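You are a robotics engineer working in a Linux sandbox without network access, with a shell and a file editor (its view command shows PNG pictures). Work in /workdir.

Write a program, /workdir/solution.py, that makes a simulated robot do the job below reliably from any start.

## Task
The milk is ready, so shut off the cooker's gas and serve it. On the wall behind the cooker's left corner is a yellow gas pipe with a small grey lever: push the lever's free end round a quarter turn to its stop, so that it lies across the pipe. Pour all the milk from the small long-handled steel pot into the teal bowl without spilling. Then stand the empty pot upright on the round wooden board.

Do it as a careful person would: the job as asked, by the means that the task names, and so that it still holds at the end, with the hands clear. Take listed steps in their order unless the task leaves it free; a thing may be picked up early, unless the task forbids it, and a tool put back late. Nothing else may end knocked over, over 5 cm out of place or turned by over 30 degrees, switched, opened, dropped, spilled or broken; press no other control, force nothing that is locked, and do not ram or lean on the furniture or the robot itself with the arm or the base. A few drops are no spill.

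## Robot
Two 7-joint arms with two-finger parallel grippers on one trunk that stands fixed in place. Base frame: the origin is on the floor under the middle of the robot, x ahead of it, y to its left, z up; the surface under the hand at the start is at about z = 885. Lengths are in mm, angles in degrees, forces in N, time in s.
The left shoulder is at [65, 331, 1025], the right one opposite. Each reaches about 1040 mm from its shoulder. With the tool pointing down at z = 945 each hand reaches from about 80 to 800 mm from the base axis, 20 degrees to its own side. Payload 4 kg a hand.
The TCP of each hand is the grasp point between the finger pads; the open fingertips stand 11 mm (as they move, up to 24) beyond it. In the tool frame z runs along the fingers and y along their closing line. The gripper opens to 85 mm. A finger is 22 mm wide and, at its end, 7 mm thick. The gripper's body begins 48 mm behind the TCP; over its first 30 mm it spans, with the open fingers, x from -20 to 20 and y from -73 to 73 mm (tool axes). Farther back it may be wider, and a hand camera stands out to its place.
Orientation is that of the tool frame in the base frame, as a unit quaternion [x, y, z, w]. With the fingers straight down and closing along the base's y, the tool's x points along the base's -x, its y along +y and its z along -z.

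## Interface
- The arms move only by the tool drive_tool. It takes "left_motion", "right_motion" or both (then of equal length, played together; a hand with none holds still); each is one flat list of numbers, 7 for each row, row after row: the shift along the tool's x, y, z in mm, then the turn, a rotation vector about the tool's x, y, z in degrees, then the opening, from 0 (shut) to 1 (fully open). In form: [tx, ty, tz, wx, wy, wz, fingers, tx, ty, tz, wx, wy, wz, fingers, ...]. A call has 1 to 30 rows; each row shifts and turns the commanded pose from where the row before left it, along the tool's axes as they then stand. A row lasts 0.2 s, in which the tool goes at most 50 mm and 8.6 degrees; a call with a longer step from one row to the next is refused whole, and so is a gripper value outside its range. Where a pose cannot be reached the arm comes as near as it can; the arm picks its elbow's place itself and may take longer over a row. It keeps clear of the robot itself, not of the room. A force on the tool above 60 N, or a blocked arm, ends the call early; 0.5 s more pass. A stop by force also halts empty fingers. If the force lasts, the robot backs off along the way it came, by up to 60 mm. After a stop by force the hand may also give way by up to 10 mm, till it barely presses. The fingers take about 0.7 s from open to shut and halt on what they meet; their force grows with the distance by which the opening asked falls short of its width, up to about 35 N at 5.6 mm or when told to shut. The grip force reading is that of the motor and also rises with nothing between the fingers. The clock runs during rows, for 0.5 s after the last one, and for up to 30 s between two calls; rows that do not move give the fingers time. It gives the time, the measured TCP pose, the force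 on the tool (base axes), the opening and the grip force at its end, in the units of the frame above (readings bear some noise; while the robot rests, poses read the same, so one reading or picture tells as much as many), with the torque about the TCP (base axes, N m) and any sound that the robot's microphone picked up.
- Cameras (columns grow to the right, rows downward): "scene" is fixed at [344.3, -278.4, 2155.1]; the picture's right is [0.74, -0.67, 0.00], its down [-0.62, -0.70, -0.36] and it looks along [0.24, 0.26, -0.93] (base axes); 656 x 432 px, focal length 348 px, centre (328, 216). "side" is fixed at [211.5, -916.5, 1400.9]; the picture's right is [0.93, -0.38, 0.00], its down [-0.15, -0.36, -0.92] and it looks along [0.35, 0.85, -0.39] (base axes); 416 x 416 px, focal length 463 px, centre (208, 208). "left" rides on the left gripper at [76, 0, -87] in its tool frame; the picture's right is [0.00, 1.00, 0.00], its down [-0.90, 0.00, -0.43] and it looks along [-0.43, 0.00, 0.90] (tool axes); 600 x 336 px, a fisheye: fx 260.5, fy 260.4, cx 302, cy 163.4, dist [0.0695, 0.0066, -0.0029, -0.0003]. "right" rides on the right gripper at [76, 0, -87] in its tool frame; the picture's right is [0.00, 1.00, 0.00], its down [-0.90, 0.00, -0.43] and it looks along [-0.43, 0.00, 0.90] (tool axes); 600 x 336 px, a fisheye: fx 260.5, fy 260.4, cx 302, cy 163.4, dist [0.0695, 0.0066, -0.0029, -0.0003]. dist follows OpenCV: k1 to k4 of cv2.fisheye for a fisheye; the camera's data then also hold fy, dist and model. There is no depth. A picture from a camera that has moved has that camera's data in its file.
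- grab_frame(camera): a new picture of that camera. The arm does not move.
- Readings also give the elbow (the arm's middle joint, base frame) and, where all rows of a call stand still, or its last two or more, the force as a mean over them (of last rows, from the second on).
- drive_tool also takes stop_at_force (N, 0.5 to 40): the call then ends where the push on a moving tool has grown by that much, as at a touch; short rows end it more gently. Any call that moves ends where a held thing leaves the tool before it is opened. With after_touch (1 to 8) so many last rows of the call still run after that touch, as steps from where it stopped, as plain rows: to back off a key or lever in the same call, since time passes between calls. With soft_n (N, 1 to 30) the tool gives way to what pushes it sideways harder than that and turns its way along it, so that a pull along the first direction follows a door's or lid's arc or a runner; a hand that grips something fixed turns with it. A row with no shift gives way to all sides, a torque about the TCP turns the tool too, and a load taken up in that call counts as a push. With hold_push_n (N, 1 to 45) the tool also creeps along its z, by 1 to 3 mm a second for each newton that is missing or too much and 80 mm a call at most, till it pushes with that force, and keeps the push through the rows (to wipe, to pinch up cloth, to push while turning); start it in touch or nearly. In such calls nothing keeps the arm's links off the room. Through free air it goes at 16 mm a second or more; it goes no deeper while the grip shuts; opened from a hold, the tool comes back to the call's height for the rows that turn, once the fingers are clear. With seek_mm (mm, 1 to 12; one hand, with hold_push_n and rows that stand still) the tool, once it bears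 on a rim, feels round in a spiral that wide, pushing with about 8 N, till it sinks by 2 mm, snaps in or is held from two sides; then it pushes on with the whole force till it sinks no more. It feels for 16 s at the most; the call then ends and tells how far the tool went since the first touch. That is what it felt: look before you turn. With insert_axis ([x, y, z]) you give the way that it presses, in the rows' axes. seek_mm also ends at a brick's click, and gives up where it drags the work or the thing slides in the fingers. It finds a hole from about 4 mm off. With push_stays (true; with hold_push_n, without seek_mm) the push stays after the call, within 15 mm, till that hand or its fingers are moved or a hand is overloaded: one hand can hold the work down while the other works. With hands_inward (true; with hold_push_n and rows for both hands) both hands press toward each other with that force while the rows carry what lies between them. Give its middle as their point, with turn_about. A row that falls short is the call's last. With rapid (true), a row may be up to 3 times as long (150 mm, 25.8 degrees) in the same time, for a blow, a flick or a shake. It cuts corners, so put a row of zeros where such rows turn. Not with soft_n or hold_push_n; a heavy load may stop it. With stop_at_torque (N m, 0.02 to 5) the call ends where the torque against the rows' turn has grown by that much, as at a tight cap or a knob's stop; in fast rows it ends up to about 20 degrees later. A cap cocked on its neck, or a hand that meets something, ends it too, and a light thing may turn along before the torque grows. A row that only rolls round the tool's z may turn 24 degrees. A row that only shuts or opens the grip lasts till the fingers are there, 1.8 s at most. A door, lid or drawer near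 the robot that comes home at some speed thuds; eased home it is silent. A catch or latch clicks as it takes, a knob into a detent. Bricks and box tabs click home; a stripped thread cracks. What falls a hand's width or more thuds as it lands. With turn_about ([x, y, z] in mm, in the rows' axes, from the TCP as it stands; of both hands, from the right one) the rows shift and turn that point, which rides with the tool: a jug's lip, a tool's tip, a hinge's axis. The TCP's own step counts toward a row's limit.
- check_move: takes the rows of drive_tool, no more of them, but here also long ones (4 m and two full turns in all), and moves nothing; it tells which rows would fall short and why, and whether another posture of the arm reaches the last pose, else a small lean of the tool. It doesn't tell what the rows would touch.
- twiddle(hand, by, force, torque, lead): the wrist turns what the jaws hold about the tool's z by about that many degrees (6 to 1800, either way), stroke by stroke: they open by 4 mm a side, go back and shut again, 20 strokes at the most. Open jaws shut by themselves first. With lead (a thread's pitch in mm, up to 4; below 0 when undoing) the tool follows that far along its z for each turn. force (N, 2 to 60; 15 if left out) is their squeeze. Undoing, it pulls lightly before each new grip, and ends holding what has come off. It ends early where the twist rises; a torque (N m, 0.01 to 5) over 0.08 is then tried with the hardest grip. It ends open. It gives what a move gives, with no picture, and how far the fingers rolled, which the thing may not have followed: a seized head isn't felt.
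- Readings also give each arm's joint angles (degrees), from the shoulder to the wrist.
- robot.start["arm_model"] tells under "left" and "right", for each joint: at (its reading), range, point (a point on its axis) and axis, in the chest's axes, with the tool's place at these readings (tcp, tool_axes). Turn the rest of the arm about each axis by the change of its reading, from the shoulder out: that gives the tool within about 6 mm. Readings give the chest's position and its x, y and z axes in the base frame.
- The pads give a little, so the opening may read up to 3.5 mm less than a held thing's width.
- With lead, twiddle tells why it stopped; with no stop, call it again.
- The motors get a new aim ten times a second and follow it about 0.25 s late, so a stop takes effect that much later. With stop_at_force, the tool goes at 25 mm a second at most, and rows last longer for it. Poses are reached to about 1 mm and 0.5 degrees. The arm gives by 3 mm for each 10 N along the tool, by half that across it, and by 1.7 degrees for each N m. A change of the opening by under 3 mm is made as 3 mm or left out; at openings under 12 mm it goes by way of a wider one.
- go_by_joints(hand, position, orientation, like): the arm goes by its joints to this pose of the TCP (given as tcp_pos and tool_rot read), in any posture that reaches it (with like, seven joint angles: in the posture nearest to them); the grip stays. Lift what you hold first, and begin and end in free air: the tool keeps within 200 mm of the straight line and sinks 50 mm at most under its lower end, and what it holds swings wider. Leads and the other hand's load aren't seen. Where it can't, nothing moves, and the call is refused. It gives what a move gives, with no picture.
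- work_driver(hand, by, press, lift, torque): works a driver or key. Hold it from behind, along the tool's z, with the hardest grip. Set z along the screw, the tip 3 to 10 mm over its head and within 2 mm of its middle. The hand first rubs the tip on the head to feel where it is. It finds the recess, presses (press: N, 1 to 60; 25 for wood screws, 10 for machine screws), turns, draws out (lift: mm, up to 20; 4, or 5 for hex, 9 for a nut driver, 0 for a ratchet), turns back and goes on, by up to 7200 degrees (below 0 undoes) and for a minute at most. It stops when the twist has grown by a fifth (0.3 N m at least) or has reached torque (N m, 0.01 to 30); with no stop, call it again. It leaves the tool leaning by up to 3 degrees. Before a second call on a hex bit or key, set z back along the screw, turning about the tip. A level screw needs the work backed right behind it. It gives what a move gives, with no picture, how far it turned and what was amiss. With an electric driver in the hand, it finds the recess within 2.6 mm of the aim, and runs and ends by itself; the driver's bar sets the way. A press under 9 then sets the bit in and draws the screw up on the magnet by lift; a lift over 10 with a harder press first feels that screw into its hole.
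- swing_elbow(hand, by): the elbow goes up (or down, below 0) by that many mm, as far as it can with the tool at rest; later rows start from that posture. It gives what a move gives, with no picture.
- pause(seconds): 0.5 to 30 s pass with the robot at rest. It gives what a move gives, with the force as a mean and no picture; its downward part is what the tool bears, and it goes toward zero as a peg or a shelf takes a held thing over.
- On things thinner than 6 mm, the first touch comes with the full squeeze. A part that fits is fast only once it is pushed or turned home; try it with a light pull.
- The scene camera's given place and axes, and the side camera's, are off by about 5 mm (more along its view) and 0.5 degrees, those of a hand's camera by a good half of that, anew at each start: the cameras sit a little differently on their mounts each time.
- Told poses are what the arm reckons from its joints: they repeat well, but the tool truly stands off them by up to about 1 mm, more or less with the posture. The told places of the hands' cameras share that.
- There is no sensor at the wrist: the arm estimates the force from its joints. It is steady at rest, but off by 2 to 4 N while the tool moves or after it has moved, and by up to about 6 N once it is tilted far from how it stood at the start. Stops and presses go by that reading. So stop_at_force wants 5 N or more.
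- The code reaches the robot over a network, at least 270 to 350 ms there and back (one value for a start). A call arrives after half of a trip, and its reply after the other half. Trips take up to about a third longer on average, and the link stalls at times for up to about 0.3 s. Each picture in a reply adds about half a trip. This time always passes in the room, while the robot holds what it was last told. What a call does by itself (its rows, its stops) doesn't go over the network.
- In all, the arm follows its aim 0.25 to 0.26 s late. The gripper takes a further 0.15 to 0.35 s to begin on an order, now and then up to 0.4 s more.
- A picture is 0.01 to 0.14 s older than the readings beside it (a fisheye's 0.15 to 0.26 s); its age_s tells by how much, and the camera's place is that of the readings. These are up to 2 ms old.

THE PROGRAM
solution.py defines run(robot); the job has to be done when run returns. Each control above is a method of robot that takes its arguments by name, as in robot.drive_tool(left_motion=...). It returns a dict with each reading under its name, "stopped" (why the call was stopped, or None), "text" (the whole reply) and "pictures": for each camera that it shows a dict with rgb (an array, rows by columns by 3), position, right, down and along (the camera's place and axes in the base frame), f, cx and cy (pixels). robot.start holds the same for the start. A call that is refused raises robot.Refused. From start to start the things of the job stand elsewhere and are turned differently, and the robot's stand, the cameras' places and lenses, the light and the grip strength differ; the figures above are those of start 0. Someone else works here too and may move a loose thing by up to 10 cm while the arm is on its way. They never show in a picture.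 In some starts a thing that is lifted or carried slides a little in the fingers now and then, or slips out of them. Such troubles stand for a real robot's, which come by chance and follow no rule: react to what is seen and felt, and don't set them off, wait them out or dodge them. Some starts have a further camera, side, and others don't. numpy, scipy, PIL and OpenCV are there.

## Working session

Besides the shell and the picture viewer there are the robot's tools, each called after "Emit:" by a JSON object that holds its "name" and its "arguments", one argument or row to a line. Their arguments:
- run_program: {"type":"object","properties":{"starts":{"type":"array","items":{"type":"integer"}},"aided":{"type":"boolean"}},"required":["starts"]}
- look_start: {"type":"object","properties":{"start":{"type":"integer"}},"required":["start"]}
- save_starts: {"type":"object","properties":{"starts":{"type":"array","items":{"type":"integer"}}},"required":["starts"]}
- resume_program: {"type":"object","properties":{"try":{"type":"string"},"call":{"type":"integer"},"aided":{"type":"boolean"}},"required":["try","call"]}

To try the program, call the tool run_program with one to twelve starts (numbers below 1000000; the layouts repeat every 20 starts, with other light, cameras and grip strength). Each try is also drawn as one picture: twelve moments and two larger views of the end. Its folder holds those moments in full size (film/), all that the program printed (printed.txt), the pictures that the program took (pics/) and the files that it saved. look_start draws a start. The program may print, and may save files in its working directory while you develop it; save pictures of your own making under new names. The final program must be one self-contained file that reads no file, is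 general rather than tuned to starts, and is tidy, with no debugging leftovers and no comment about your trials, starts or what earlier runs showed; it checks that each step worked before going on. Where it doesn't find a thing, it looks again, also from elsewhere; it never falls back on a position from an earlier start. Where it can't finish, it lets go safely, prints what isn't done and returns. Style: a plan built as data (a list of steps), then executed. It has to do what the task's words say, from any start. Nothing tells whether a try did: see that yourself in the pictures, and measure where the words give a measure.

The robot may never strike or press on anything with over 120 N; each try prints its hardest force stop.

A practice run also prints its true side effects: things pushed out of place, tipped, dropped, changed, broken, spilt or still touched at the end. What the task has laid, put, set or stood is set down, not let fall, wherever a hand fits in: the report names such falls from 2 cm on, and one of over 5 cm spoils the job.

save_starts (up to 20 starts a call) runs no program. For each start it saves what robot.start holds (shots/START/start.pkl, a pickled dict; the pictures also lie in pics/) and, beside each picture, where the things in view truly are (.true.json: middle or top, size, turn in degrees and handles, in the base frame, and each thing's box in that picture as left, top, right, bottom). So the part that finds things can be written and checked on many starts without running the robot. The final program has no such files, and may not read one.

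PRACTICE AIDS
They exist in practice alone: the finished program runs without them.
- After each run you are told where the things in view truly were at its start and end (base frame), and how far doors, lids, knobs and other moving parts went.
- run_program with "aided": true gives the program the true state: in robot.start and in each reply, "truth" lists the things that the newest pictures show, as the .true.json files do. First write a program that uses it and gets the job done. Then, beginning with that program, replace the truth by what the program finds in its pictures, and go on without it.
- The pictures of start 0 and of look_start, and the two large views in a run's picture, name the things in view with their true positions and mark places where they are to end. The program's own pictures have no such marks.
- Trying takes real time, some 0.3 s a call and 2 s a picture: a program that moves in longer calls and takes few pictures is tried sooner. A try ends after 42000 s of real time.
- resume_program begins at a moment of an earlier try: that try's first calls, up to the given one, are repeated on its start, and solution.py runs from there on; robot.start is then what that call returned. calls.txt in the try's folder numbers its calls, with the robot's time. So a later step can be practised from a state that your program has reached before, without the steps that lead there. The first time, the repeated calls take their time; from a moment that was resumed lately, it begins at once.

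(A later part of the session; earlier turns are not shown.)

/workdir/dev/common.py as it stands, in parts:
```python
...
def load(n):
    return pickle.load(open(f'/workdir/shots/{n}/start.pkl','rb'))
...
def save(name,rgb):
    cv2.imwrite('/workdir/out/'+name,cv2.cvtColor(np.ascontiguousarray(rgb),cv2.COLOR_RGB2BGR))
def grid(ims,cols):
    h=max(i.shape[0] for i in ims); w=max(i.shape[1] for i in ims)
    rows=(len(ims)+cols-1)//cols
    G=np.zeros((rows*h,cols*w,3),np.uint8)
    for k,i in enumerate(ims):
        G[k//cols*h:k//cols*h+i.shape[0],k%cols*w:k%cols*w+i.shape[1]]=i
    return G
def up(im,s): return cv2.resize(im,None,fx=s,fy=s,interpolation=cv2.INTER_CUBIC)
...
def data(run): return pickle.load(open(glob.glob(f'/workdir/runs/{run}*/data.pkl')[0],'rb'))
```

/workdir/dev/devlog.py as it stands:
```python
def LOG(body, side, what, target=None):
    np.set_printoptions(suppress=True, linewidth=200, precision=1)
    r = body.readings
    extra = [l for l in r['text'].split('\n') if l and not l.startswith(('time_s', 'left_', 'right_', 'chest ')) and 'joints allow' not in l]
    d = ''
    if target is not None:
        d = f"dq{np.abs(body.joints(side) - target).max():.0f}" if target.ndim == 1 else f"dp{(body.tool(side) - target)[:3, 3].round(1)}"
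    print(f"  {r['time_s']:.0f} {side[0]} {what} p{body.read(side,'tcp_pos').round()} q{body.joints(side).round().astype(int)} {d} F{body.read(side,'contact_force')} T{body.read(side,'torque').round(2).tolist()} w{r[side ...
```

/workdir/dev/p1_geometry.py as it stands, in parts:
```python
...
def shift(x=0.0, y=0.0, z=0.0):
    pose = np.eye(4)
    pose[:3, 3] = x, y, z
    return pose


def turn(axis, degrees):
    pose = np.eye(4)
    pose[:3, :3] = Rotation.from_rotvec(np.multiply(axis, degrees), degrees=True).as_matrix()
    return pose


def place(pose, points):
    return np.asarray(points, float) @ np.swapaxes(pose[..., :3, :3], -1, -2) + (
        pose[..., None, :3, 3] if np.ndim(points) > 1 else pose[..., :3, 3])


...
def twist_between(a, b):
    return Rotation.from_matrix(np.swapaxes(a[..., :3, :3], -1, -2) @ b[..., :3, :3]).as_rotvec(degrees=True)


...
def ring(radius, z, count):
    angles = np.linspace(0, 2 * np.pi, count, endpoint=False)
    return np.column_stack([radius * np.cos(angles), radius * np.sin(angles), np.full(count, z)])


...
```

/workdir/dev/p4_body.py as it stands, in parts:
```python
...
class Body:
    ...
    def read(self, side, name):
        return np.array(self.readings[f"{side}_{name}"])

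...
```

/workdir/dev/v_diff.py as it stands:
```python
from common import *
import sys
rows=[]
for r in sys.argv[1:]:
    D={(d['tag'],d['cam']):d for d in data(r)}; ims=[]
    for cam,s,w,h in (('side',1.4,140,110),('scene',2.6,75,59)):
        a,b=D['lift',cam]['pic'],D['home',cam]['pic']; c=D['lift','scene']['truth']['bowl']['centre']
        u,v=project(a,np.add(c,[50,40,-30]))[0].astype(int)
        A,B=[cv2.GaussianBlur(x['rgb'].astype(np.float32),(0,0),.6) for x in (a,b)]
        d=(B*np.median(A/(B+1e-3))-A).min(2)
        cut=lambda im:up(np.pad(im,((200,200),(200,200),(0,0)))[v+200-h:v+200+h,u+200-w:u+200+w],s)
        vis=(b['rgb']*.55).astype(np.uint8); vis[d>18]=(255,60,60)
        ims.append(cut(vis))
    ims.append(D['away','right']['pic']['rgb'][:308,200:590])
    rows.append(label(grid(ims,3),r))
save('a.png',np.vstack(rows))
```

Emit:
{"name": "resume_program", "arguments": {
  "try": "009_start21",
  "call": 38,
  "aided": true
}}

```text
start 21: the program ran to its end; ended at 148 s after 26 calls; force stops 0; side effects: spilled 6 ml or g; small pot is still touched; something was spilt; picture: runs/014_start21/film.png
truly, at the start (base frame, mm): cooker gas valve middle [828.0, 460.0, 1035.0], turned to 90.0 degrees (shut 0.0, open 90.0); small pot middle [685.0, -90.0, 948.0], turned 0.0 degrees; bowl middle [369.0, -368.0, 922.0], turned 180.0 degrees; round serving board middle [560.0, -360.0, 898.0], turned -90.0 degrees; kettle lid middle [457.0, 193.0, 1022.0], turned 80.0 degrees; stove kettle middle [455.0, 180.0, 1002.0], turned 80.0 degrees; ignition button middle [296.0, -80.0, 815.0], slid to -0.0 (shut 0.0, open 4.0); front right burner knob middle [290.0, -150.0, 815.0], turned to 0.0 degrees (shut 0.0, open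 160.0); back right burner knob middle [290.0, 15.0, 815.0], turned to 0.0 degrees (shut 0.0, open 160.0); front left burner knob middle [290.0, 180.0, 815.0], turned to 0.0 degrees (shut 0.0, open 160.0); back left burner knob middle [290.0, 110.0, 815.0], turned to 0.0 degrees (shut 0.0, open 160.0); oven knob middle [290.0, 265.0, 815.0], turned to 0.0 degrees (shut 0.0, open 210.0)
truly, at the end (base frame, mm): cooker gas valve middle [828.0, 445.0, 1020.0], turned to -0.0 degrees (shut 0.0, open 90.0); small pot middle [686.0, -87.0, 1005.0], turned -1.0 degrees; bowl middle [369.0, -368.0, 922.0], turned 180.0 degrees; round serving board middle [560.0, -360.0, 898.0], turned -90.0 degrees; right french door middle [494.0, 555.0, 972.0], turned to 96.0 degrees (shut 0.0, open 100.0); stove kettle middle [455.0, 180.0, 1002.0], turned 80.0 degrees; kettle lid middle [457.0, 193.0, 1022.0], turned 80.0 degrees; oil bottle middle [700.0, -440.0, 1005.0], turned -90.0 degrees
truly, parts that move: cooker gas valve turns from 0 (shut) to 90 (open) degrees: 90 at the start, -0 to 90 on the way, -0 at the end; ignition button slides from 0 (shut) to 4 (open) mm: -0 at the start, -0 to -0 on the way, -0 at the end; front right burner knob turns from 0 (shut) to 160 (open) degrees: 0 at the start, 0 to 0 on the way, 0 at the end; back right burner knob turns from 0 (shut) to 160 (open) degrees: 0 at the start, 0 to 0 on the way, 0 at the end; front left burner knob turns from 0 (shut) to 160 (open) degrees: 0 at the start, 0 to 0 on the way, 0 at the end; back left burner knob turns from 0 (shut) to 160 (open) degrees: 0 at the start, 0 to 0 on the way, 0 at the end; oven knob turns from 0 (shut) to 210 (open) degrees: 0 at the start, 0 to 0 on the way, 0 at the end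; right french door turns from 0 (shut) to 100 (open) degrees: 96 at the start, 96 to 96 on the way, 96 at the end
None [ 0.4 -1.3 -2.2] None [ 0.9 -1.6 -2.4] None [ 0.9 -1.1 -1.6] None [ 0.6 -2.5 -1.3] None [ 0.5 -2.6 -1.1]
```

```bash
cd /workdir/dev; python v_diff.py 013 014
```

```text
(no output)
```

View /workdir/out/a.png

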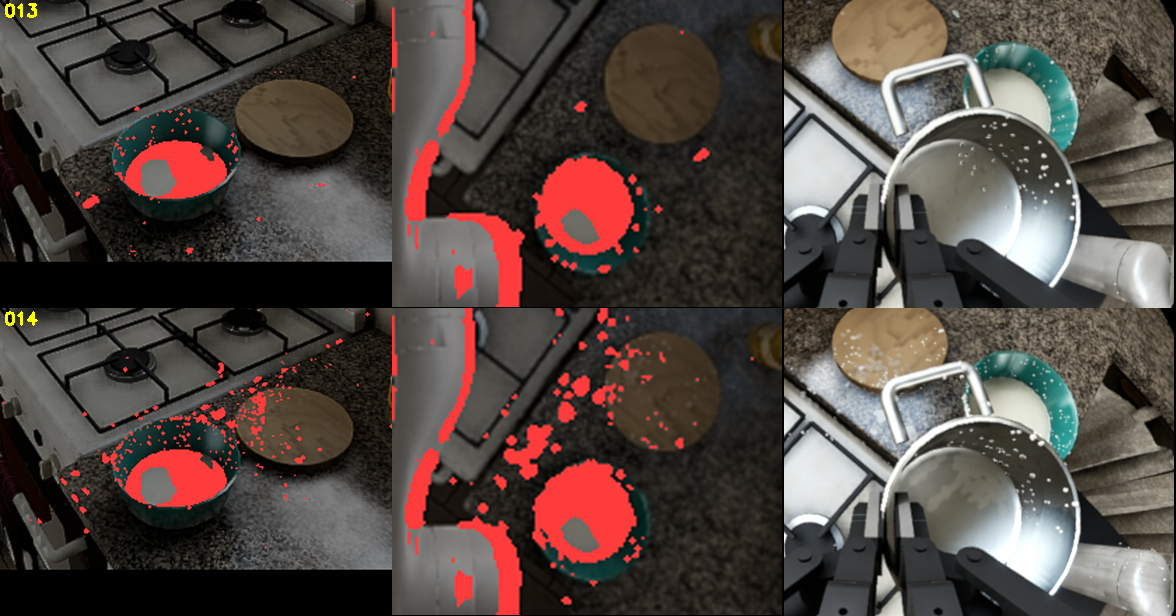

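```bash
cd /workdir/dev; sed -i 's/^INSET, GAP, H, STAGES = .*/INSET, GAP, H, STAGES = 50, 10, -95, [(0, 30, 10), (30, 110, 12)]/' e6.py; cat p1_geometry.py p2_arms.py p4_body.py devlog.py e6.py > ../solution.py
```

```text
(no output)
```

Emit:
{"name": "resume_program", "arguments": {
  "try": "009_start21",
  "call": 38,
  "aided": true
}}

```text
start 21: the program ran to its end; ended at 120 s after 17 calls; force stops 0; side effects: small pot is still touched; picture: runs/015_start21/film.png
truly, at the start (base frame, mm): cooker gas valve middle [828.0, 460.0, 1035.0], turned to 90.0 degrees (shut 0.0, open 90.0); small pot middle [685.0, -90.0, 948.0], turned 0.0 degrees; bowl middle [369.0, -368.0, 922.0], turned 180.0 degrees; round serving board middle [560.0, -360.0, 898.0], turned -90.0 degrees; kettle lid middle [457.0, 193.0, 1022.0], turned 80.0 degrees; stove kettle middle [455.0, 180.0, 1002.0], turned 80.0 degrees; ignition button middle [296.0, -80.0, 815.0], slid to -0.0 (shut 0.0, open 4.0); front right burner knob middle [290.0, -150.0, 815.0], turned to 0.0 degrees (shut 0.0, open 160.0); back right burner knob middle [290.0, 15.0, 815.0], turned to 0.0 degrees (shut 0.0, open 160.0); front left burner knob middle [290.0, 180.0, 815.0], turned to 0.0 degrees (shut 0.0, open 160.0); back left burner knob middle [290.0, 110.0, 815.0], turned to 0.0 degrees (shut 0.0, open 160.0); oven knob middle [290.0, 265.0, 815.0], turned to 0.0 degrees (shut 0.0, open 210.0)
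truly, at the end (base frame, mm): cooker gas valve middle [828.0, 445.0, 1020.0], turned to -0.0 degrees (shut 0.0, open 90.0); small pot middle [687.0, -87.0, 1006.0], turned -1.0 degrees; bowl middle [369.0, -368.0, 922.0], turned 180.0 degrees; round serving board middle [560.0, -360.0, 898.0], turned -90.0 degrees; right french door middle [494.0, 555.0, 972.0], turned to 96.0 degrees (shut 0.0, open 100.0); stove kettle middle [455.0, 180.0, 1002.0], turned 80.0 degrees; kettle lid middle [457.0, 193.0, 1022.0], turned 80.0 degrees; oil bottle middle [700.0, -440.0, 1005.0], turned -90.0 degrees
truly, parts that move: cooker gas valve turns from 0 (shut) to 90 (open) degrees: 90 at the start, -0 to 90 on the way, -0 at the end; ignition button slides from 0 (shut) to 4 (open) mm: -0 at the start, -0 to -0 on the way, -0 at the end; front right burner knob turns from 0 (shut) to 160 (open) degrees: 0 at the start, 0 to 0 on the way, 0 at the end; back right burner knob turns from 0 (shut) to 160 (open) degrees: 0 at the start, 0 to 0 on the way, 0 at the end; front left burner knob turns from 0 (shut) to 160 (open) degrees: 0 at the start, 0 to 0 on the way, 0 at the end; back left burner knob turns from 0 (shut) to 160 (open) degrees: 0 at the start, 0 to 0 on the way, 0 at the end; oven knob turns from 0 (shut) to 210 (open) degrees: 0 at the start, 0 to 0 on the way, 0 at the end; right french door turns from 0 (shut) to 100 (open) degrees: 96 at the start, 96 to 96 on the way, 96 at the end
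None [-0.5 -1.3 -3.2] None [-0.1 -3.  -2.4]
```

```bash
cd /workdir/dev; sed -i 's/^INSET, GAP, H, STAGES = .*/INSET, GAP, H, STAGES = 38, 10, -95, [(0, 30, 10), (30, 110, 17)]/' e6.py; cat p1_geometry.py p2_arms.py p4_body.py devlog.py e6.py > ../solution.py
```

```text
(no output)
```

Emit:
{"name": "resume_program", "arguments": {
  "try": "009_start21",
  "call": 38,
  "aided": true
}}

```text
start 21: the program ran to its end; ended at 121 s after 17 calls; force stops 0; side effects: small pot is still touched; picture: runs/016_start21/film.png
truly, at the start (base frame, mm): cooker gas valve middle [828.0, 460.0, 1035.0], turned to 90.0 degrees (shut 0.0, open 90.0); small pot middle [685.0, -90.0, 948.0], turned 0.0 degrees; bowl middle [369.0, -368.0, 922.0], turned 180.0 degrees; round serving board middle [560.0, -360.0, 898.0], turned -90.0 degrees; kettle lid middle [457.0, 193.0, 1022.0], turned 80.0 degrees; stove kettle middle [455.0, 180.0, 1002.0], turned 80.0 degrees; ignition button middle [296.0, -80.0, 815.0], slid to -0.0 (shut 0.0, open 4.0); front right burner knob middle [290.0, -150.0, 815.0], turned to 0.0 degrees (shut 0.0, open 160.0); back right burner knob middle [290.0, 15.0, 815.0], turned to 0.0 degrees (shut 0.0, open 160.0); front left burner knob middle [290.0, 180.0, 815.0], turned to 0.0 degrees (shut 0.0, open 160.0); back left burner knob middle [290.0, 110.0, 815.0], turned to 0.0 degrees (shut 0.0, open 160.0); oven knob middle [290.0, 265.0, 815.0], turned to 0.0 degrees (shut 0.0, open 210.0)
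truly, at the end (base frame, mm): cooker gas valve middle [828.0, 445.0, 1020.0], turned to -0.0 degrees (shut 0.0, open 90.0); small pot middle [686.0, -87.0, 1006.0], turned -1.0 degrees; bowl middle [369.0, -368.0, 922.0], turned 180.0 degrees; round serving board middle [560.0, -360.0, 898.0], turned -90.0 degrees; right french door middle [494.0, 555.0, 972.0], turned to 96.0 degrees (shut 0.0, open 100.0); stove kettle middle [455.0, 180.0, 1002.0], turned 80.0 degrees; kettle lid middle [457.0, 193.0, 1022.0], turned 80.0 degrees; oil bottle middle [700.0, -440.0, 1005.0], turned -90.0 degrees
truly, parts that move: cooker gas valve turns from 0 (shut) to 90 (open) degrees: 90 at the start, -0 to 90 on the way, -0 at the end; ignition button slides from 0 (shut) to 4 (open) mm: -0 at the start, -0 to -0 on the way, -0 at the end; front right burner knob turns from 0 (shut) to 160 (open) degrees: 0 at the start, 0 to 0 on the way, 0 at the end; back right burner knob turns from 0 (shut) to 160 (open) degrees: 0 at the start, 0 to 0 on the way, 0 at the end; front left burner knob turns from 0 (shut) to 160 (open) degrees: 0 at the start, 0 to 0 on the way, 0 at the end; back left burner knob turns from 0 (shut) to 160 (open) degrees: 0 at the start, 0 to 0 on the way, 0 at the end; oven knob turns from 0 (shut) to 210 (open) degrees: 0 at the start, 0 to 0 on the way, 0 at the end; right french door turns from 0 (shut) to 100 (open) degrees: 96 at the start, 96 to 96 on the way, 96 at the end
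None [-0.5 -2.1 -2.9] None [-0.2 -2.4 -2.6]
```

```bash
cd /workdir/dev; sed -i 's/^INSET, GAP, H, STAGES = .*/INSET, GAP, H, STAGES = 70, 10, -95, [(0, 30, 10), (30, 110, 26)]/' e6.py; cat p1_geometry.py p2_arms.py p4_body.py devlog.py e6.py > ../solution.py
```

```text
(no output)
```

Emit:
{"name": "resume_program", "arguments": {
  "try": "009_start21",
  "call": 38,
  "aided": true
}}

```text
start 21: the program ran to its end; ended at 123 s after 17 calls; force stops 0; side effects: small pot is still touched; picture: runs/017_start21/film.png
truly, at the start (base frame, mm): cooker gas valve middle [828.0, 460.0, 1035.0], turned to 90.0 degrees (shut 0.0, open 90.0); small pot middle [685.0, -90.0, 948.0], turned 0.0 degrees; bowl middle [369.0, -368.0, 922.0], turned 180.0 degrees; round serving board middle [560.0, -360.0, 898.0], turned -90.0 degrees; kettle lid middle [457.0, 193.0, 1022.0], turned 80.0 degrees; stove kettle middle [455.0, 180.0, 1002.0], turned 80.0 degrees; ignition button middle [296.0, -80.0, 815.0], slid to -0.0 (shut 0.0, open 4.0); front right burner knob middle [290.0, -150.0, 815.0], turned to 0.0 degrees (shut 0.0, open 160.0); back right burner knob middle [290.0, 15.0, 815.0], turned to 0.0 degrees (shut 0.0, open 160.0); front left burner knob middle [290.0, 180.0, 815.0], turned to 0.0 degrees (shut 0.0, open 160.0); back left burner knob middle [290.0, 110.0, 815.0], turned to 0.0 degrees (shut 0.0, open 160.0); oven knob middle [290.0, 265.0, 815.0], turned to 0.0 degrees (shut 0.0, open 210.0)
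truly, at the end (base frame, mm): cooker gas valve middle [828.0, 445.0, 1020.0], turned to -0.0 degrees (shut 0.0, open 90.0); small pot middle [686.0, -87.0, 1006.0], turned -1.0 degrees; bowl middle [369.0, -368.0, 922.0], turned 180.0 degrees; round serving board middle [560.0, -360.0, 898.0], turned -90.0 degrees; right french door middle [494.0, 555.0, 972.0], turned to 96.0 degrees (shut 0.0, open 100.0); stove kettle middle [455.0, 180.0, 1002.0], turned 80.0 degrees; kettle lid middle [457.0, 193.0, 1022.0], turned 80.0 degrees; oil bottle middle [700.0, -440.0, 1005.0], turned -90.0 degrees
truly, parts that move: cooker gas valve turns from 0 (shut) to 90 (open) degrees: 90 at the start, -0 to 90 on the way, -0 at the end; ignition button slides from 0 (shut) to 4 (open) mm: -0 at the start, -0 to -0 on the way, -0 at the end; front right burner knob turns from 0 (shut) to 160 (open) degrees: 0 at the start, 0 to 0 on the way, 0 at the end; back right burner knob turns from 0 (shut) to 160 (open) degrees: 0 at the start, 0 to 0 on the way, 0 at the end; front left burner knob turns from 0 (shut) to 160 (open) degrees: 0 at the start, 0 to 0 on the way, 0 at the end; back left burner knob turns from 0 (shut) to 160 (open) degrees: 0 at the start, 0 to 0 on the way, 0 at the end; oven knob turns from 0 (shut) to 210 (open) degrees: 0 at the start, 0 to 0 on the way, 0 at the end; right french door turns from 0 (shut) to 100 (open) degrees: 96 at the start, 96 to 96 on the way, 96 at the end
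None [ 0.4 -2.2 -2.3] None [-0.7 -3.3 -2. ]
```

```bash
cd /workdir/dev; python v_diff.py 015 016 017; for r in 013 015 016 017; do sed -n 40,46p ../runs/${r}_start21/calls.txt | awk '{printf "%s; ",$0}'; echo; done
```

```text
40 85.6 s grab_frame; 41 91.9 s drive_tool; 42 94.8 s drive_tool; 43 95.2 s grab_frame; 44 95.7 s grab_frame; 45 100.8 s drive_tool; 46 101.2 s grab_frame; 
40 85.6 s grab_frame; 41 91.9 s drive_tool; 42 94.8 s drive_tool; 43 95.1 s grab_frame; 44 95.7 s grab_frame; 45 99.2 s drive_tool; 46 99.6 s grab_frame; 
40 85.6 s grab_frame; 41 91.7 s drive_tool; 42 94.6 s drive_tool; 43 95.0 s grab_frame; 44 95.5 s grab_frame; 45 100.1 s drive_tool; 46 100.5 s grab_frame; 
40 85.6 s grab_frame; 41 92.1 s drive_tool; 42 95.0 s drive_tool; 43 95.3 s grab_frame; 44 95.9 s grab_frame; 45 102.3 s drive_tool; 46 102.7 s grab_frame; 
```

View /workdir/out/a.png

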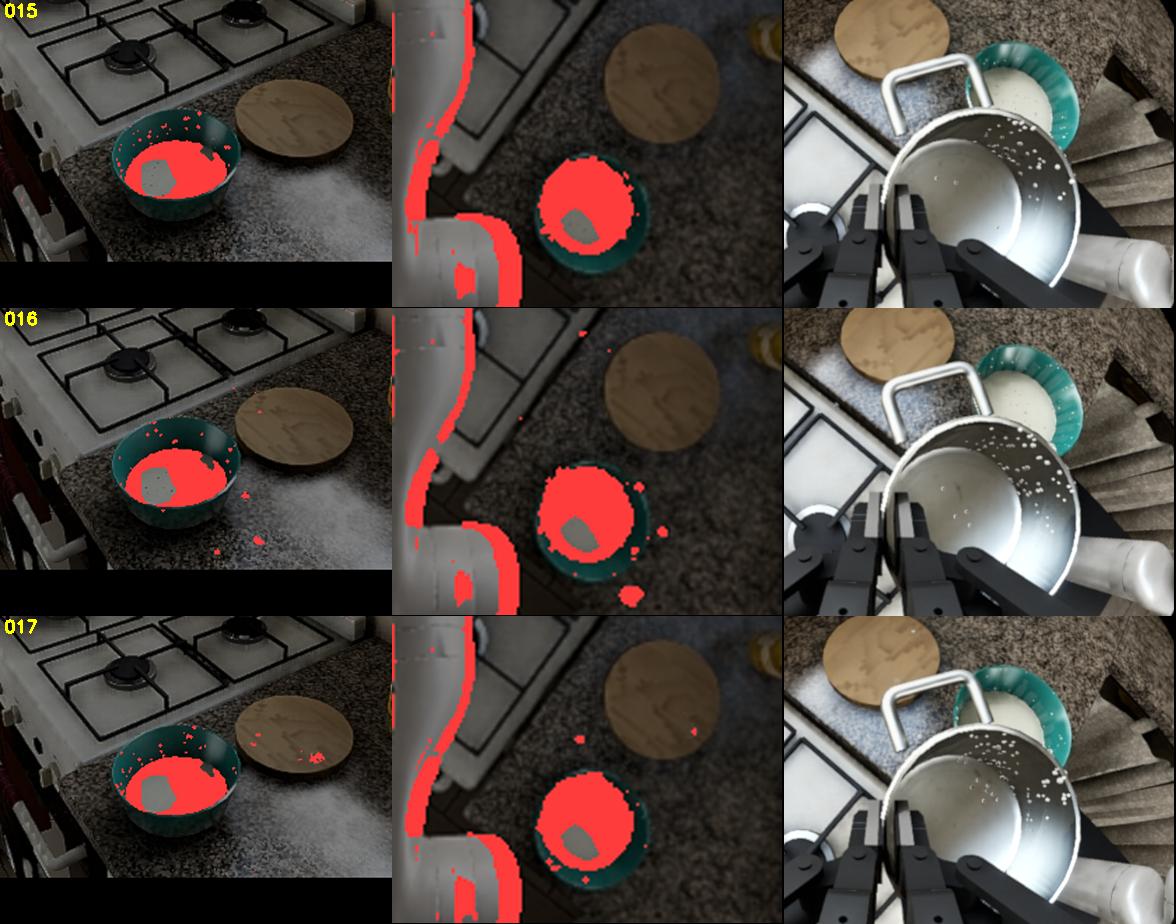

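```bash
cd /workdir/dev
cat > p3_vision.py <<'EOF'
# ---------------------------------------------------------------- seeing

class View:
    """A picture together with the camera that took it."""

    def __init__(self, picture, correction=np.zeros(3)):
        self.rgb = np.asarray(picture["rgb"], np.float32)
        self.position = picture["position"] + correction
        self.axes = np.array([picture["right"], picture["down"], picture["along"]])
        self.focus = np.array([picture["f"], picture.get("fy", picture["f"])])
        self.centre = np.array([picture["cx"], picture["cy"]])
        self.bend = picture["dist"] if picture.get("model") == "fisheye" else None
        self.fields = {}

    def project(self, points):
        local = (points - self.position) @ self.axes.T
        if self.bend is None:
            return self.centre + self.focus * local[..., :2] / np.maximum(local[..., 2:], 1)
        aside = np.linalg.norm(local[..., :2], axis=-1, keepdims=True) + 1e-9
        angle = np.minimum(np.arctan2(aside, local[..., 2:]), 2)
        return self.centre + self.focus * local[..., :2] / aside * angle * np.polyval([*self.bend[::-1], 1], angle ** 2)

    def pixel_size(self, point):
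        return np.linalg.norm(point - self.position) / self.focus[0]

    def sees(self, point):
        return np.all(np.abs(self.project(point) - self.centre) < self.centre)

    def line_field(self, blur):
        """How clearly, and along which doubled angle, a line or edge runs at each pixel."""
        if blur not in self.fields:
            shade = cv2.GaussianBlur(np.log(self.rgb + 25), (0, 0), 0.6)
            dx, dy = (cv2.Sobel(shade, -1, *order) / 8 for order in ((1, 0), (0, 1)))
            field = np.dstack([(dy * dy - dx * dx).mean(2), (-2 * dx * dy).mean(2)])
            field /= np.linalg.norm(field, axis=2, keepdims=True) + 0.04 ** 2
            self.fields[blur] = cv2.GaussianBlur(field, (0, 0), blur)
        return self.fields[blur]

    def on_lines(self, poses, strokes, blur):
        """For each pose, how well the model's strokes lie on lines of the picture (0 to 1)."""
        first, second = (self.project(place(poses, strokes[:, end])) for end in (0, 1))
        along, found = second - first, sample(self.line_field(blur), (first + second) / 2)
        x, y = along[..., 0], along[..., 1]
        return ((found[..., 0] * (x * x - y * y) + found[..., 1] * 2 * x * y) / (x * x + y * y + 1e-9)).mean(-1)

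    def in_colour(self, poses, hull, colour, reach):
        """For each pose, how well the model's outline bounds a patch of its colour (0 to 1)."""
        pixels, outward = self.project(place(poses, hull)), ring(1, 0, 36)[:, :2]
        outline = np.take_along_axis(pixels, (pixels @ outward.T).argmax(1)[..., None], 1)
        if (colour, reach) not in self.fields:
            self.fields[colour, reach] = cv2.GaussianBlur(colour(self.rgb), (0, 0), reach * 0.7)
        inside, outside = (sample(self.fields[colour, reach], outline + side * reach * outward) for side in (-1, 1))
        return np.maximum(inside - outside, 0).mean(-1)


def sample(image, pixels):
    return cv2.remap(image, np.clip(pixels, -9, 9999).astype(np.float32), None, cv2.INTER_LINEAR)


def strokes(*paths, step=5.0):
    """Short pieces of the lines that join the points of each path."""
    pieces = []
    for path in paths:
        for a, b in zip(path, path[1:]):
            points = np.linspace(a, b, int(np.ceil(np.linalg.norm(np.subtract(b, a)) / step)) + 1)
            pieces += zip(points, points[1:])
    return np.array(pieces)


def circle(radius, z, count=60):
    points = ring(radius, z, count)
    return [*points, points[0]]


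def nudges(amounts):
    """Poses from rows of three shifts and three turns."""
    poses = np.tile(np.eye(4), (len(amounts), 1, 1))
    poses[:, :3, 3], poses[:, :3, :3] = amounts[:, :3], Rotation.from_rotvec(amounts[:, 3:], degrees=True).as_matrix()
    return poses


def refine(score, guess, spread, count=300, rounds=10):
    """The pose near a guess that scores best, by sampling ever closer round the best samples."""
    random, amounts = np.random.default_rng(0), np.zeros((1, 6))
    fresh = random.normal(size=(3 * count, 6)) * spread
    for _ in range(rounds):
        amounts = np.vstack([amounts[:3], fresh])
        scores = score(guess @ nudges(amounts))
        amounts = amounts[np.argsort(-scores)[:count // 10]]
        fresh = amounts[:8].mean(0) + random.normal(size=(count, len(amounts))) @ (amounts - amounts.mean(0)) * (1.5 / len(amounts)) ** 0.5
    return guess @ nudges(amounts[:1])[0], scores.max()


EOF
cat > dv.py <<'EOF'
from common import *
import sys,time
for f in ('p1_geometry.py','p2_arms.py','p3_vision.py'): exec(open('/workdir/dev/'+f).read())
np.set_printoptions(precision=1,suppress=True,linewidth=190)
def overlay(v,items,s=3,box=None,pad=12):
    pts=[v.project(place(p,m.mean(1) if m.ndim==3 else m)) for p,m in items]; allp=np.vstack(pts)
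    if box is None: box=[*np.maximum(allp.min(0)-pad,0),*np.minimum(allp.max(0)+pad,v.rgb.shape[1::-1])]
    x0,y0,x1,y1=np.array(box).astype(int); im=up(v.rgb[y0:y1,x0:x1].astype(np.uint8),s).copy()
    for P,c in zip(pts,[(255,0,0),(0,255,0),(0,120,255),(255,0,255)]*3):
        for q in P: cv2.circle(im,tuple(((q-[x0,y0]+.5)*s).astype(int)),1,c,-1)
    return im
def tpot(T):
    t=T['small pot']; return shift(*t['centre'][:2],t['foot_top_z'][0])@turn(Z,(t['yaw']+90)%180-90)
RUNS=sorted(f.split('/')[-2] for f in glob.glob('/workdir/runs/*/data.pkl'))
EOF
python - <<'EOF'
from dv import *
M=strokes(circle(51,65),*[[(s*44,-24.5,54),(s*86,-24.5,54),(s*86,24.5,54),(s*44,24.5,54)] for s in (1,-1)]); ims=[]
for r,tag in (('009_start27','pot110'),('009_start25','pot50'),('009_start26','shut')):
    d=[d for d in data(r) if d['tag']==tag and d['cam']=='right'][0]; v=View(d['pic']); p=tpot(d['truth'])
    f,s=refine(lambda P:v.on_lines(P,M,2.0),p,[4,4,4,0,0,3]); print(s,(np.linalg.inv(p)@f)[:3,3])
    ims.append(overlay(v,[(f,M)],4 if tag=='pot110' else 2.7))
save('a.png',grid(ims,3))
EOF
```

```text
0.48413971216239493 [ 1.7 -0.6 -4.9]
0.4490635365933377 [ 1.  -8.4 -8. ]
0.38120340786476264 [0.8 0.8 0.6]
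```

View /workdir/out/a.png

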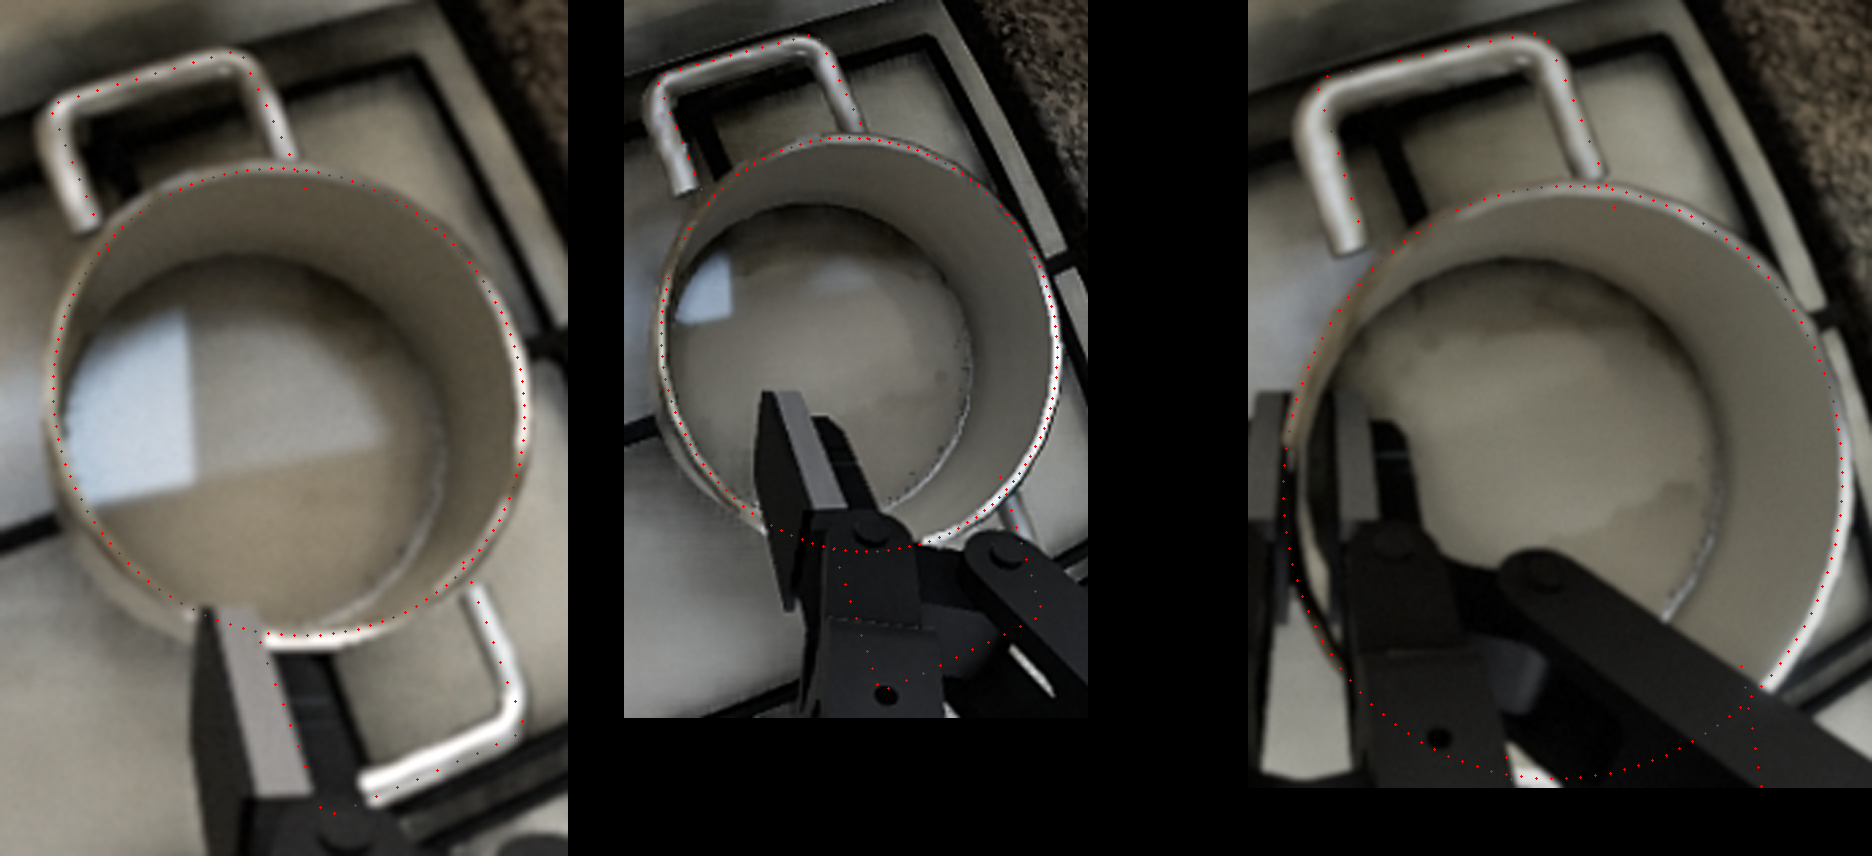

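```bash
cd /workdir/dev; python - <<'EOF'
from dv import *
def tool_of(s,side):
    p=shift(*s[side+'_tcp_pos']); p[:3,:3]=Rotation.from_quat(s[side+'_tool_rot']).as_matrix(); return p
def pad(y0=42.6,y1=49.6,z0=-26.5,z1=11,x=11):
    return strokes(*[p for s in (1,-1) for p in ([(x,s*y0,z0),(x,s*y0,z1),(x,s*y1,z1),(x,s*y1,z0),(x,s*y0,z0)],[(x,s*y0,z1),(-x,s*y0,z1),(-x,s*y0,z0),(x,s*y0,z0)])],step=2.5)
M=pad(); ims=[]
for r,tag,side in (('009_start25','valve3','right'),('009_start25','valve0','left')):
    d=[d for d in data(r) if d['tag']==tag and d['cam']==side][0]; v=View(d['pic']); p=d['tool'][side]
    f,s=refine(lambda P:v.on_lines(P,M,1.5),p,[4,4,4,0,0,0]); print(s,(np.linalg.inv(p)@f)[:3,3], (np.linalg.inv(p)@np.r_[v.position,1]))
    ims.append(overlay(v,[(f,M)],4,(80,185,520,336)))
save('a.png',grid(ims,1))
EOF
```

```text
0.45012197978587154 [-0.5  6.6  4.7] [ 76.2   0.3 -87.    1. ]
0.5047269765442619 [ 1.2 -0.4 -2.2] [ 76.  -1. -87.   1.]
```

View /workdir/out/a.png

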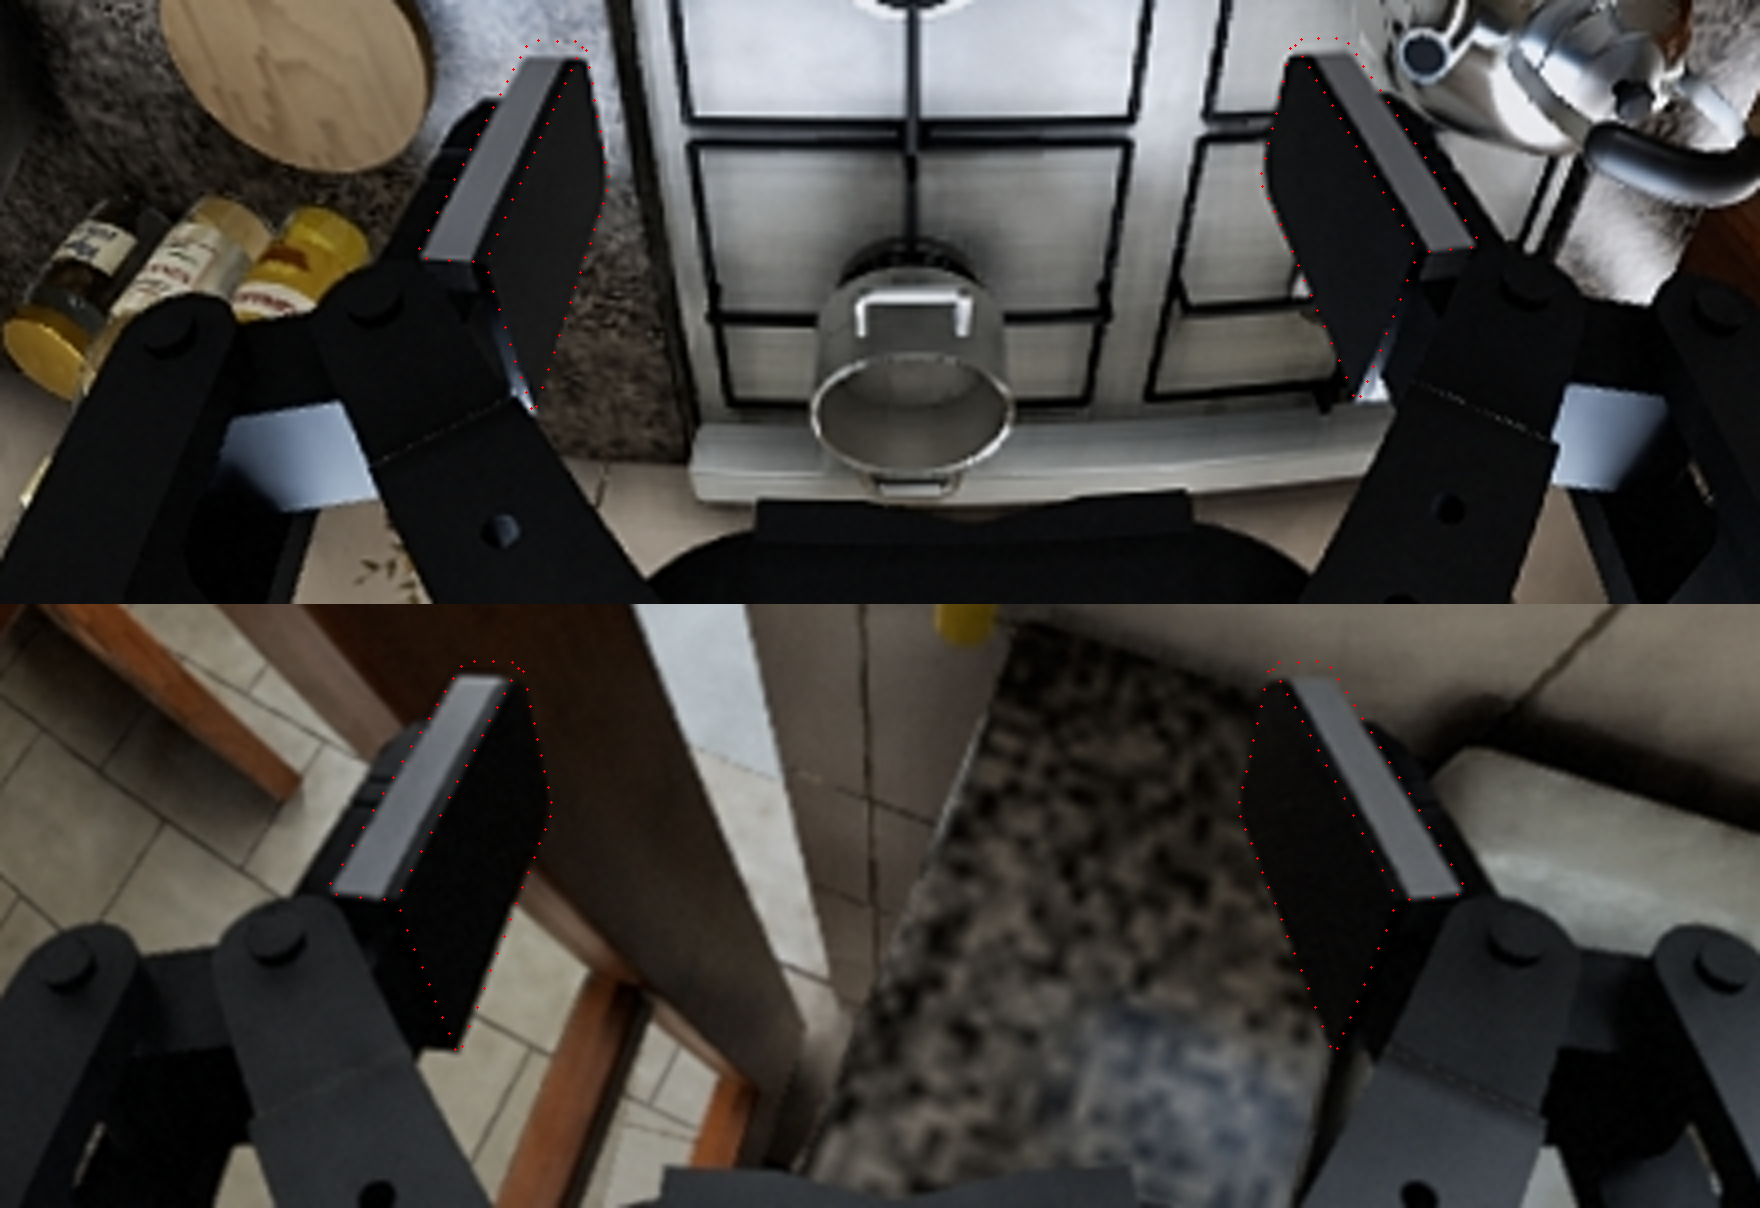

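```bash
cd /workdir/dev; cat >> dv.py <<'EOF'
def tool_of(s,side):
    p=shift(*s[side+'_tcp_pos']); p[:3,:3]=Rotation.from_quat(s[side+'_tool_rot']).as_matrix(); return p
EOF
python - <<'EOF'
from dv import *
def pad(y0,y1,z0,z1,x,xb,yb):
    def seg(a,b,n): p=np.linspace(a,b,n+1); return list(zip(p,p[1:]))
    out=[]
    for s in (1,-1):
        out+=seg((x,s*y0,z0),(x,s*y0,z1),10)+seg((x,s*y1,z0),(x,s*y1,z1),10)+seg((x,s*(y0+1),z0),(x,s*(y1-1),z0),4)+seg((x,s*(y0+1),z1),(x,s*(y1-1),z1),4)
        out+=seg((x,s*yb,z1),(xb,s*yb,z1),5)+seg((xb,s*yb,z0),(xb,s*yb,z1),6)
    return np.array(out)
V=[(View(load(n)['pictures'][s]),tool_of(load(n),s)) for n in range(40) for s in ('left','right')]
par=np.array([43.8,49.5,-26.5,8.8,11,-11,42.6])
for it in range(3):
    M=pad(*par); F=[refine(lambda P:v.on_lines(P,M,1.0),refine(lambda P:v.on_lines(P,M,2.5),p,[3,3,4,0,0,0],100,6)[0],[1,1,1,0,0,0],100,6) for v,p in V]
    O=np.array([(np.linalg.inv(p)@f)[:3,3] for (v,p),(f,s) in zip(V,F)]); S=np.array([s for f,s in F]); print(par,O.mean(0),O.std(0),np.abs(O).max(0),S.mean().round(3),S.min().round(3))
    m=O.mean(0); Fp=[f@shift(-m[0],0,-m[2]) for f,s in F]; par=par+[0,0,m[2],m[2],m[0],m[0],0]
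    par=minimize(lambda p:-np.mean([v.on_lines(f[None],pad(*p),1.0)[0] for (v,_),f in zip(V,Fp)]),par,method='Nelder-Mead',options=dict(maxfev=150,initial_simplex=par+np.vstack([np.zeros(7),.6*np.eye(7)]))).x
print(par); M=pad(*par)
for r in RUNS[:10]:
    out=[]
    for side in ('left','right'):
      for d in data(r):
        if d['cam']==side and d['tag'] in ('valve0','valve3','pot0'):
            v=View(d['pic']);p=d['tool'][side]; f,s=refine(lambda P:v.on_lines(P,M,1.0),refine(lambda P:v.on_lines(P,M,2.5),p,[3,3,4,0,0,0],100,6)[0],[1,1,1,0,0,0],100,6); out.append(f'{side[0]}{(np.linalg.inv(p)@f)[:3,3]}')
    n=int(r.split('start')[1]); print(n,O[2*n],O[2*n+1],*out)
EOF
```

```text
[ 43.8  49.5 -26.5   8.8  11.  -11.   42.6] [ 0.5 -0.  -0.3] [2.4 2.  2.9] [6.9 6.6 7. ] 0.69 0.549
[ 44.5  49.7 -26.3   7.8  11.   -7.6  41.6] [ 0. -0. -0.] [2.4 2.  2.9] [7.  6.5 6.9] 0.766 0.664
[ 44.5  49.7 -26.3   7.8  11.   -7.6  41.6] [ 0. -0. -0.] [2.4 2.  2.9] [7.  6.5 6.9] 0.766 0.664
[ 44.5  49.7 -26.3   7.8  11.   -7.6  41.6]
0 [-2.1 -0.8  3.9] [-1.9 -0.1  1.3] l[-3.8 -2.5  3.3] l[-3.6 -2.5  3.4] r[-2.1 -0.4  1.4] r[-1.6 -0.2  0.7]
13 [ 2.7 -1.5 -0.9] [ 2.   0.2 -0.3] l[ 1.7  1.1 -1.3]
16 [-4.6  3.8  5.4] [ 0.3 -3.  -0.6] l[-3.9  2.1  5.9] l[-4.6  1.8  6.3] r[ 0.2 -2.7 -0.4] r[ 0.7 -1.7 -0.3]
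13 [ 2.7 -1.5 -0.9] [ 2.   0.2 -0.3] l[ 1.6  0.8 -1.4] l[ 1.8  0.5 -0.6] r[ 2.   0.1 -0.3] r[ 1.2 -0.1 -0.5]
21 [-0.3 -0.8 -3.3] [1.1 0.7 3.3] l[-0.1 -3.  -2.5] l[-0.1 -2.7 -2.7] r[1.2 1.  3.4] r[0.9 0.6 2.9]
22 [-4.5  1.2 -0.1] [-0.8  1.9  5.3] l[-4.3  3.   0.6] l[-4.2  3.2  0.9] r[-0.8  1.8  5.2] r[-1.1  1.8  5. ]
23 [-1.4 -2.   2.2] [-0.4 -1.5 -2.1]
24 [ 1.9  3.4 -0.4] [-0.5 -4.6 -5. ] l[3.1 2.1 0.8] l[2.6 2.1 1.1] r[-0.5 -4.6 -5. ] r[ 0.1 -4.2 -5. ]
25 [ 1.7  1.4 -0.7] [-1.3  6.5  5.4] l[ 0.3 -0.4 -1.4] l[ 0.2 -0.5 -1.4] r[-1.3  6.5  5.4] r[-1.2  6.2  6. ]
26 [ 0.6 -1.9 -0.7] [ 1.  -1.5 -1.3] l[ 0.7  0.8 -0.8] l[ 0.8  0.6 -0.8] r[ 1.  -1.5 -1.4] r[ 0.7 -1.3 -1.3]
```

```bash
cd /workdir/dev; python - <<'EOF'
from dv import *
np.set_printoptions(precision=2)
def rel(pic,tool):
    c=shift(*pic['position']); c[:3,:3]=np.array([pic['right'],pic['down'],pic['along']]).T; return np.linalg.inv(tool)@c
ref=rel(load(0)['pictures']['left'],tool_of(load(0),'left'))
for r in ('009_start25','009_start26'):
    n=int(r.split('start')[1]); s=load(n); L=[('start',side,rel(s['pictures'][side],tool_of(s,side))) for side in ('left','right')]
    L+=[(d['tag'],d['cam'],rel(d['pic'],d['tool'][d['cam']])) for d in data(r) if d['cam'] in ('left','right') and d['tag'] in('valve0','valve1','valve3','pot0','shut','tilt90','end')]
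    for t,c,m in sorted(L,key=lambda l:l[1]): print(n,t,c,m[:3,3],twist_between(ref,m))
print({k:v for k,v in s['pictures']['left'].items() if k!='rgb'}, s['left_tool_rot'])
EOF
```

```text
25 start left [ 77.4   0.7 -86.2] [-0.08  0.05 -0.04]
25 valve0 left [ 75.99  -0.99 -86.95] [-0.08 -0.1  -0.08]
25 valve1 left [ 75.61  -1.08 -87.48] [ 0.04 -0.06 -0.03]
25 valve3 left [ 75.69  -0.95 -87.11] [ 0.07 -0.09  0.02]
25 start right [ 76.2   0.3 -87. ] [-0.05  0.   -0.03]
25 valve3 right [ 76.2   0.3 -87. ] [-0.05  0.   -0.03]
25 pot0 right [ 76.55  -0.09 -86.7 ] [-0.06 -0.1  -0.14]
25 shut right [ 76.51  -0.21 -86.63] [-0.07 -0.12 -0.03]
25 tilt90 right [ 76.43  -0.3  -86.04] [-0.25  0.03 -0.05]
25 end right [ 76.23  -0.31 -86.14] [-0.07 -0.02 -0.07]
26 start left [ 76.    -0.92 -86.3 ] [-0.06 -0.04 -0.04]
26 valve0 left [ 76.09   1.66 -86.61] [ 0.01 -0.09 -0.14]
26 valve1 left [ 76.76   0.81 -86.88] [-0.06 -0.01 -0.12]
26 valve3 left [ 76.08   1.37 -86.64] [ 0.03 -0.   -0.12]
26 start right [ 76.33  -0.25 -86.95] [ 0.   -0.01 -0.12]
26 valve3 right [ 76.5   -0.25 -86.9 ] [-0.11 -0.01 -0.12]
26 pot0 right [ 75.91  -0.09 -86.84] [-0.07 -0.04 -0.13]
26 shut right [ 76.01  -0.1  -86.99] [ 0.06  0.01 -0.08]
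26 tilt90 right [ 75.85   0.06 -87.01] [ 0.    0.07 -0.02]
26 end right [ 76.28   0.02 -86.63] [-0.06 -0.03 -0.17]
{'position': array([ 146.4,  639.3, 1289.6]), 'right': array([-0.,  1.,  0.]), 'down': array([0.9 , 0.  , 0.43]), 'along': array([ 0.43,  0.  , -0.9 ]), 'f': 260.5, 'cx': 302.0, 'cy': 163.4, 'fy': 260.4, 'dist': array([ 0.07,  0.01, -0.  , -0.  ]), 'model': 'fisheye', 'age_s': 0.188} [-0.002, 1.0, 0.001, 0.0]
```

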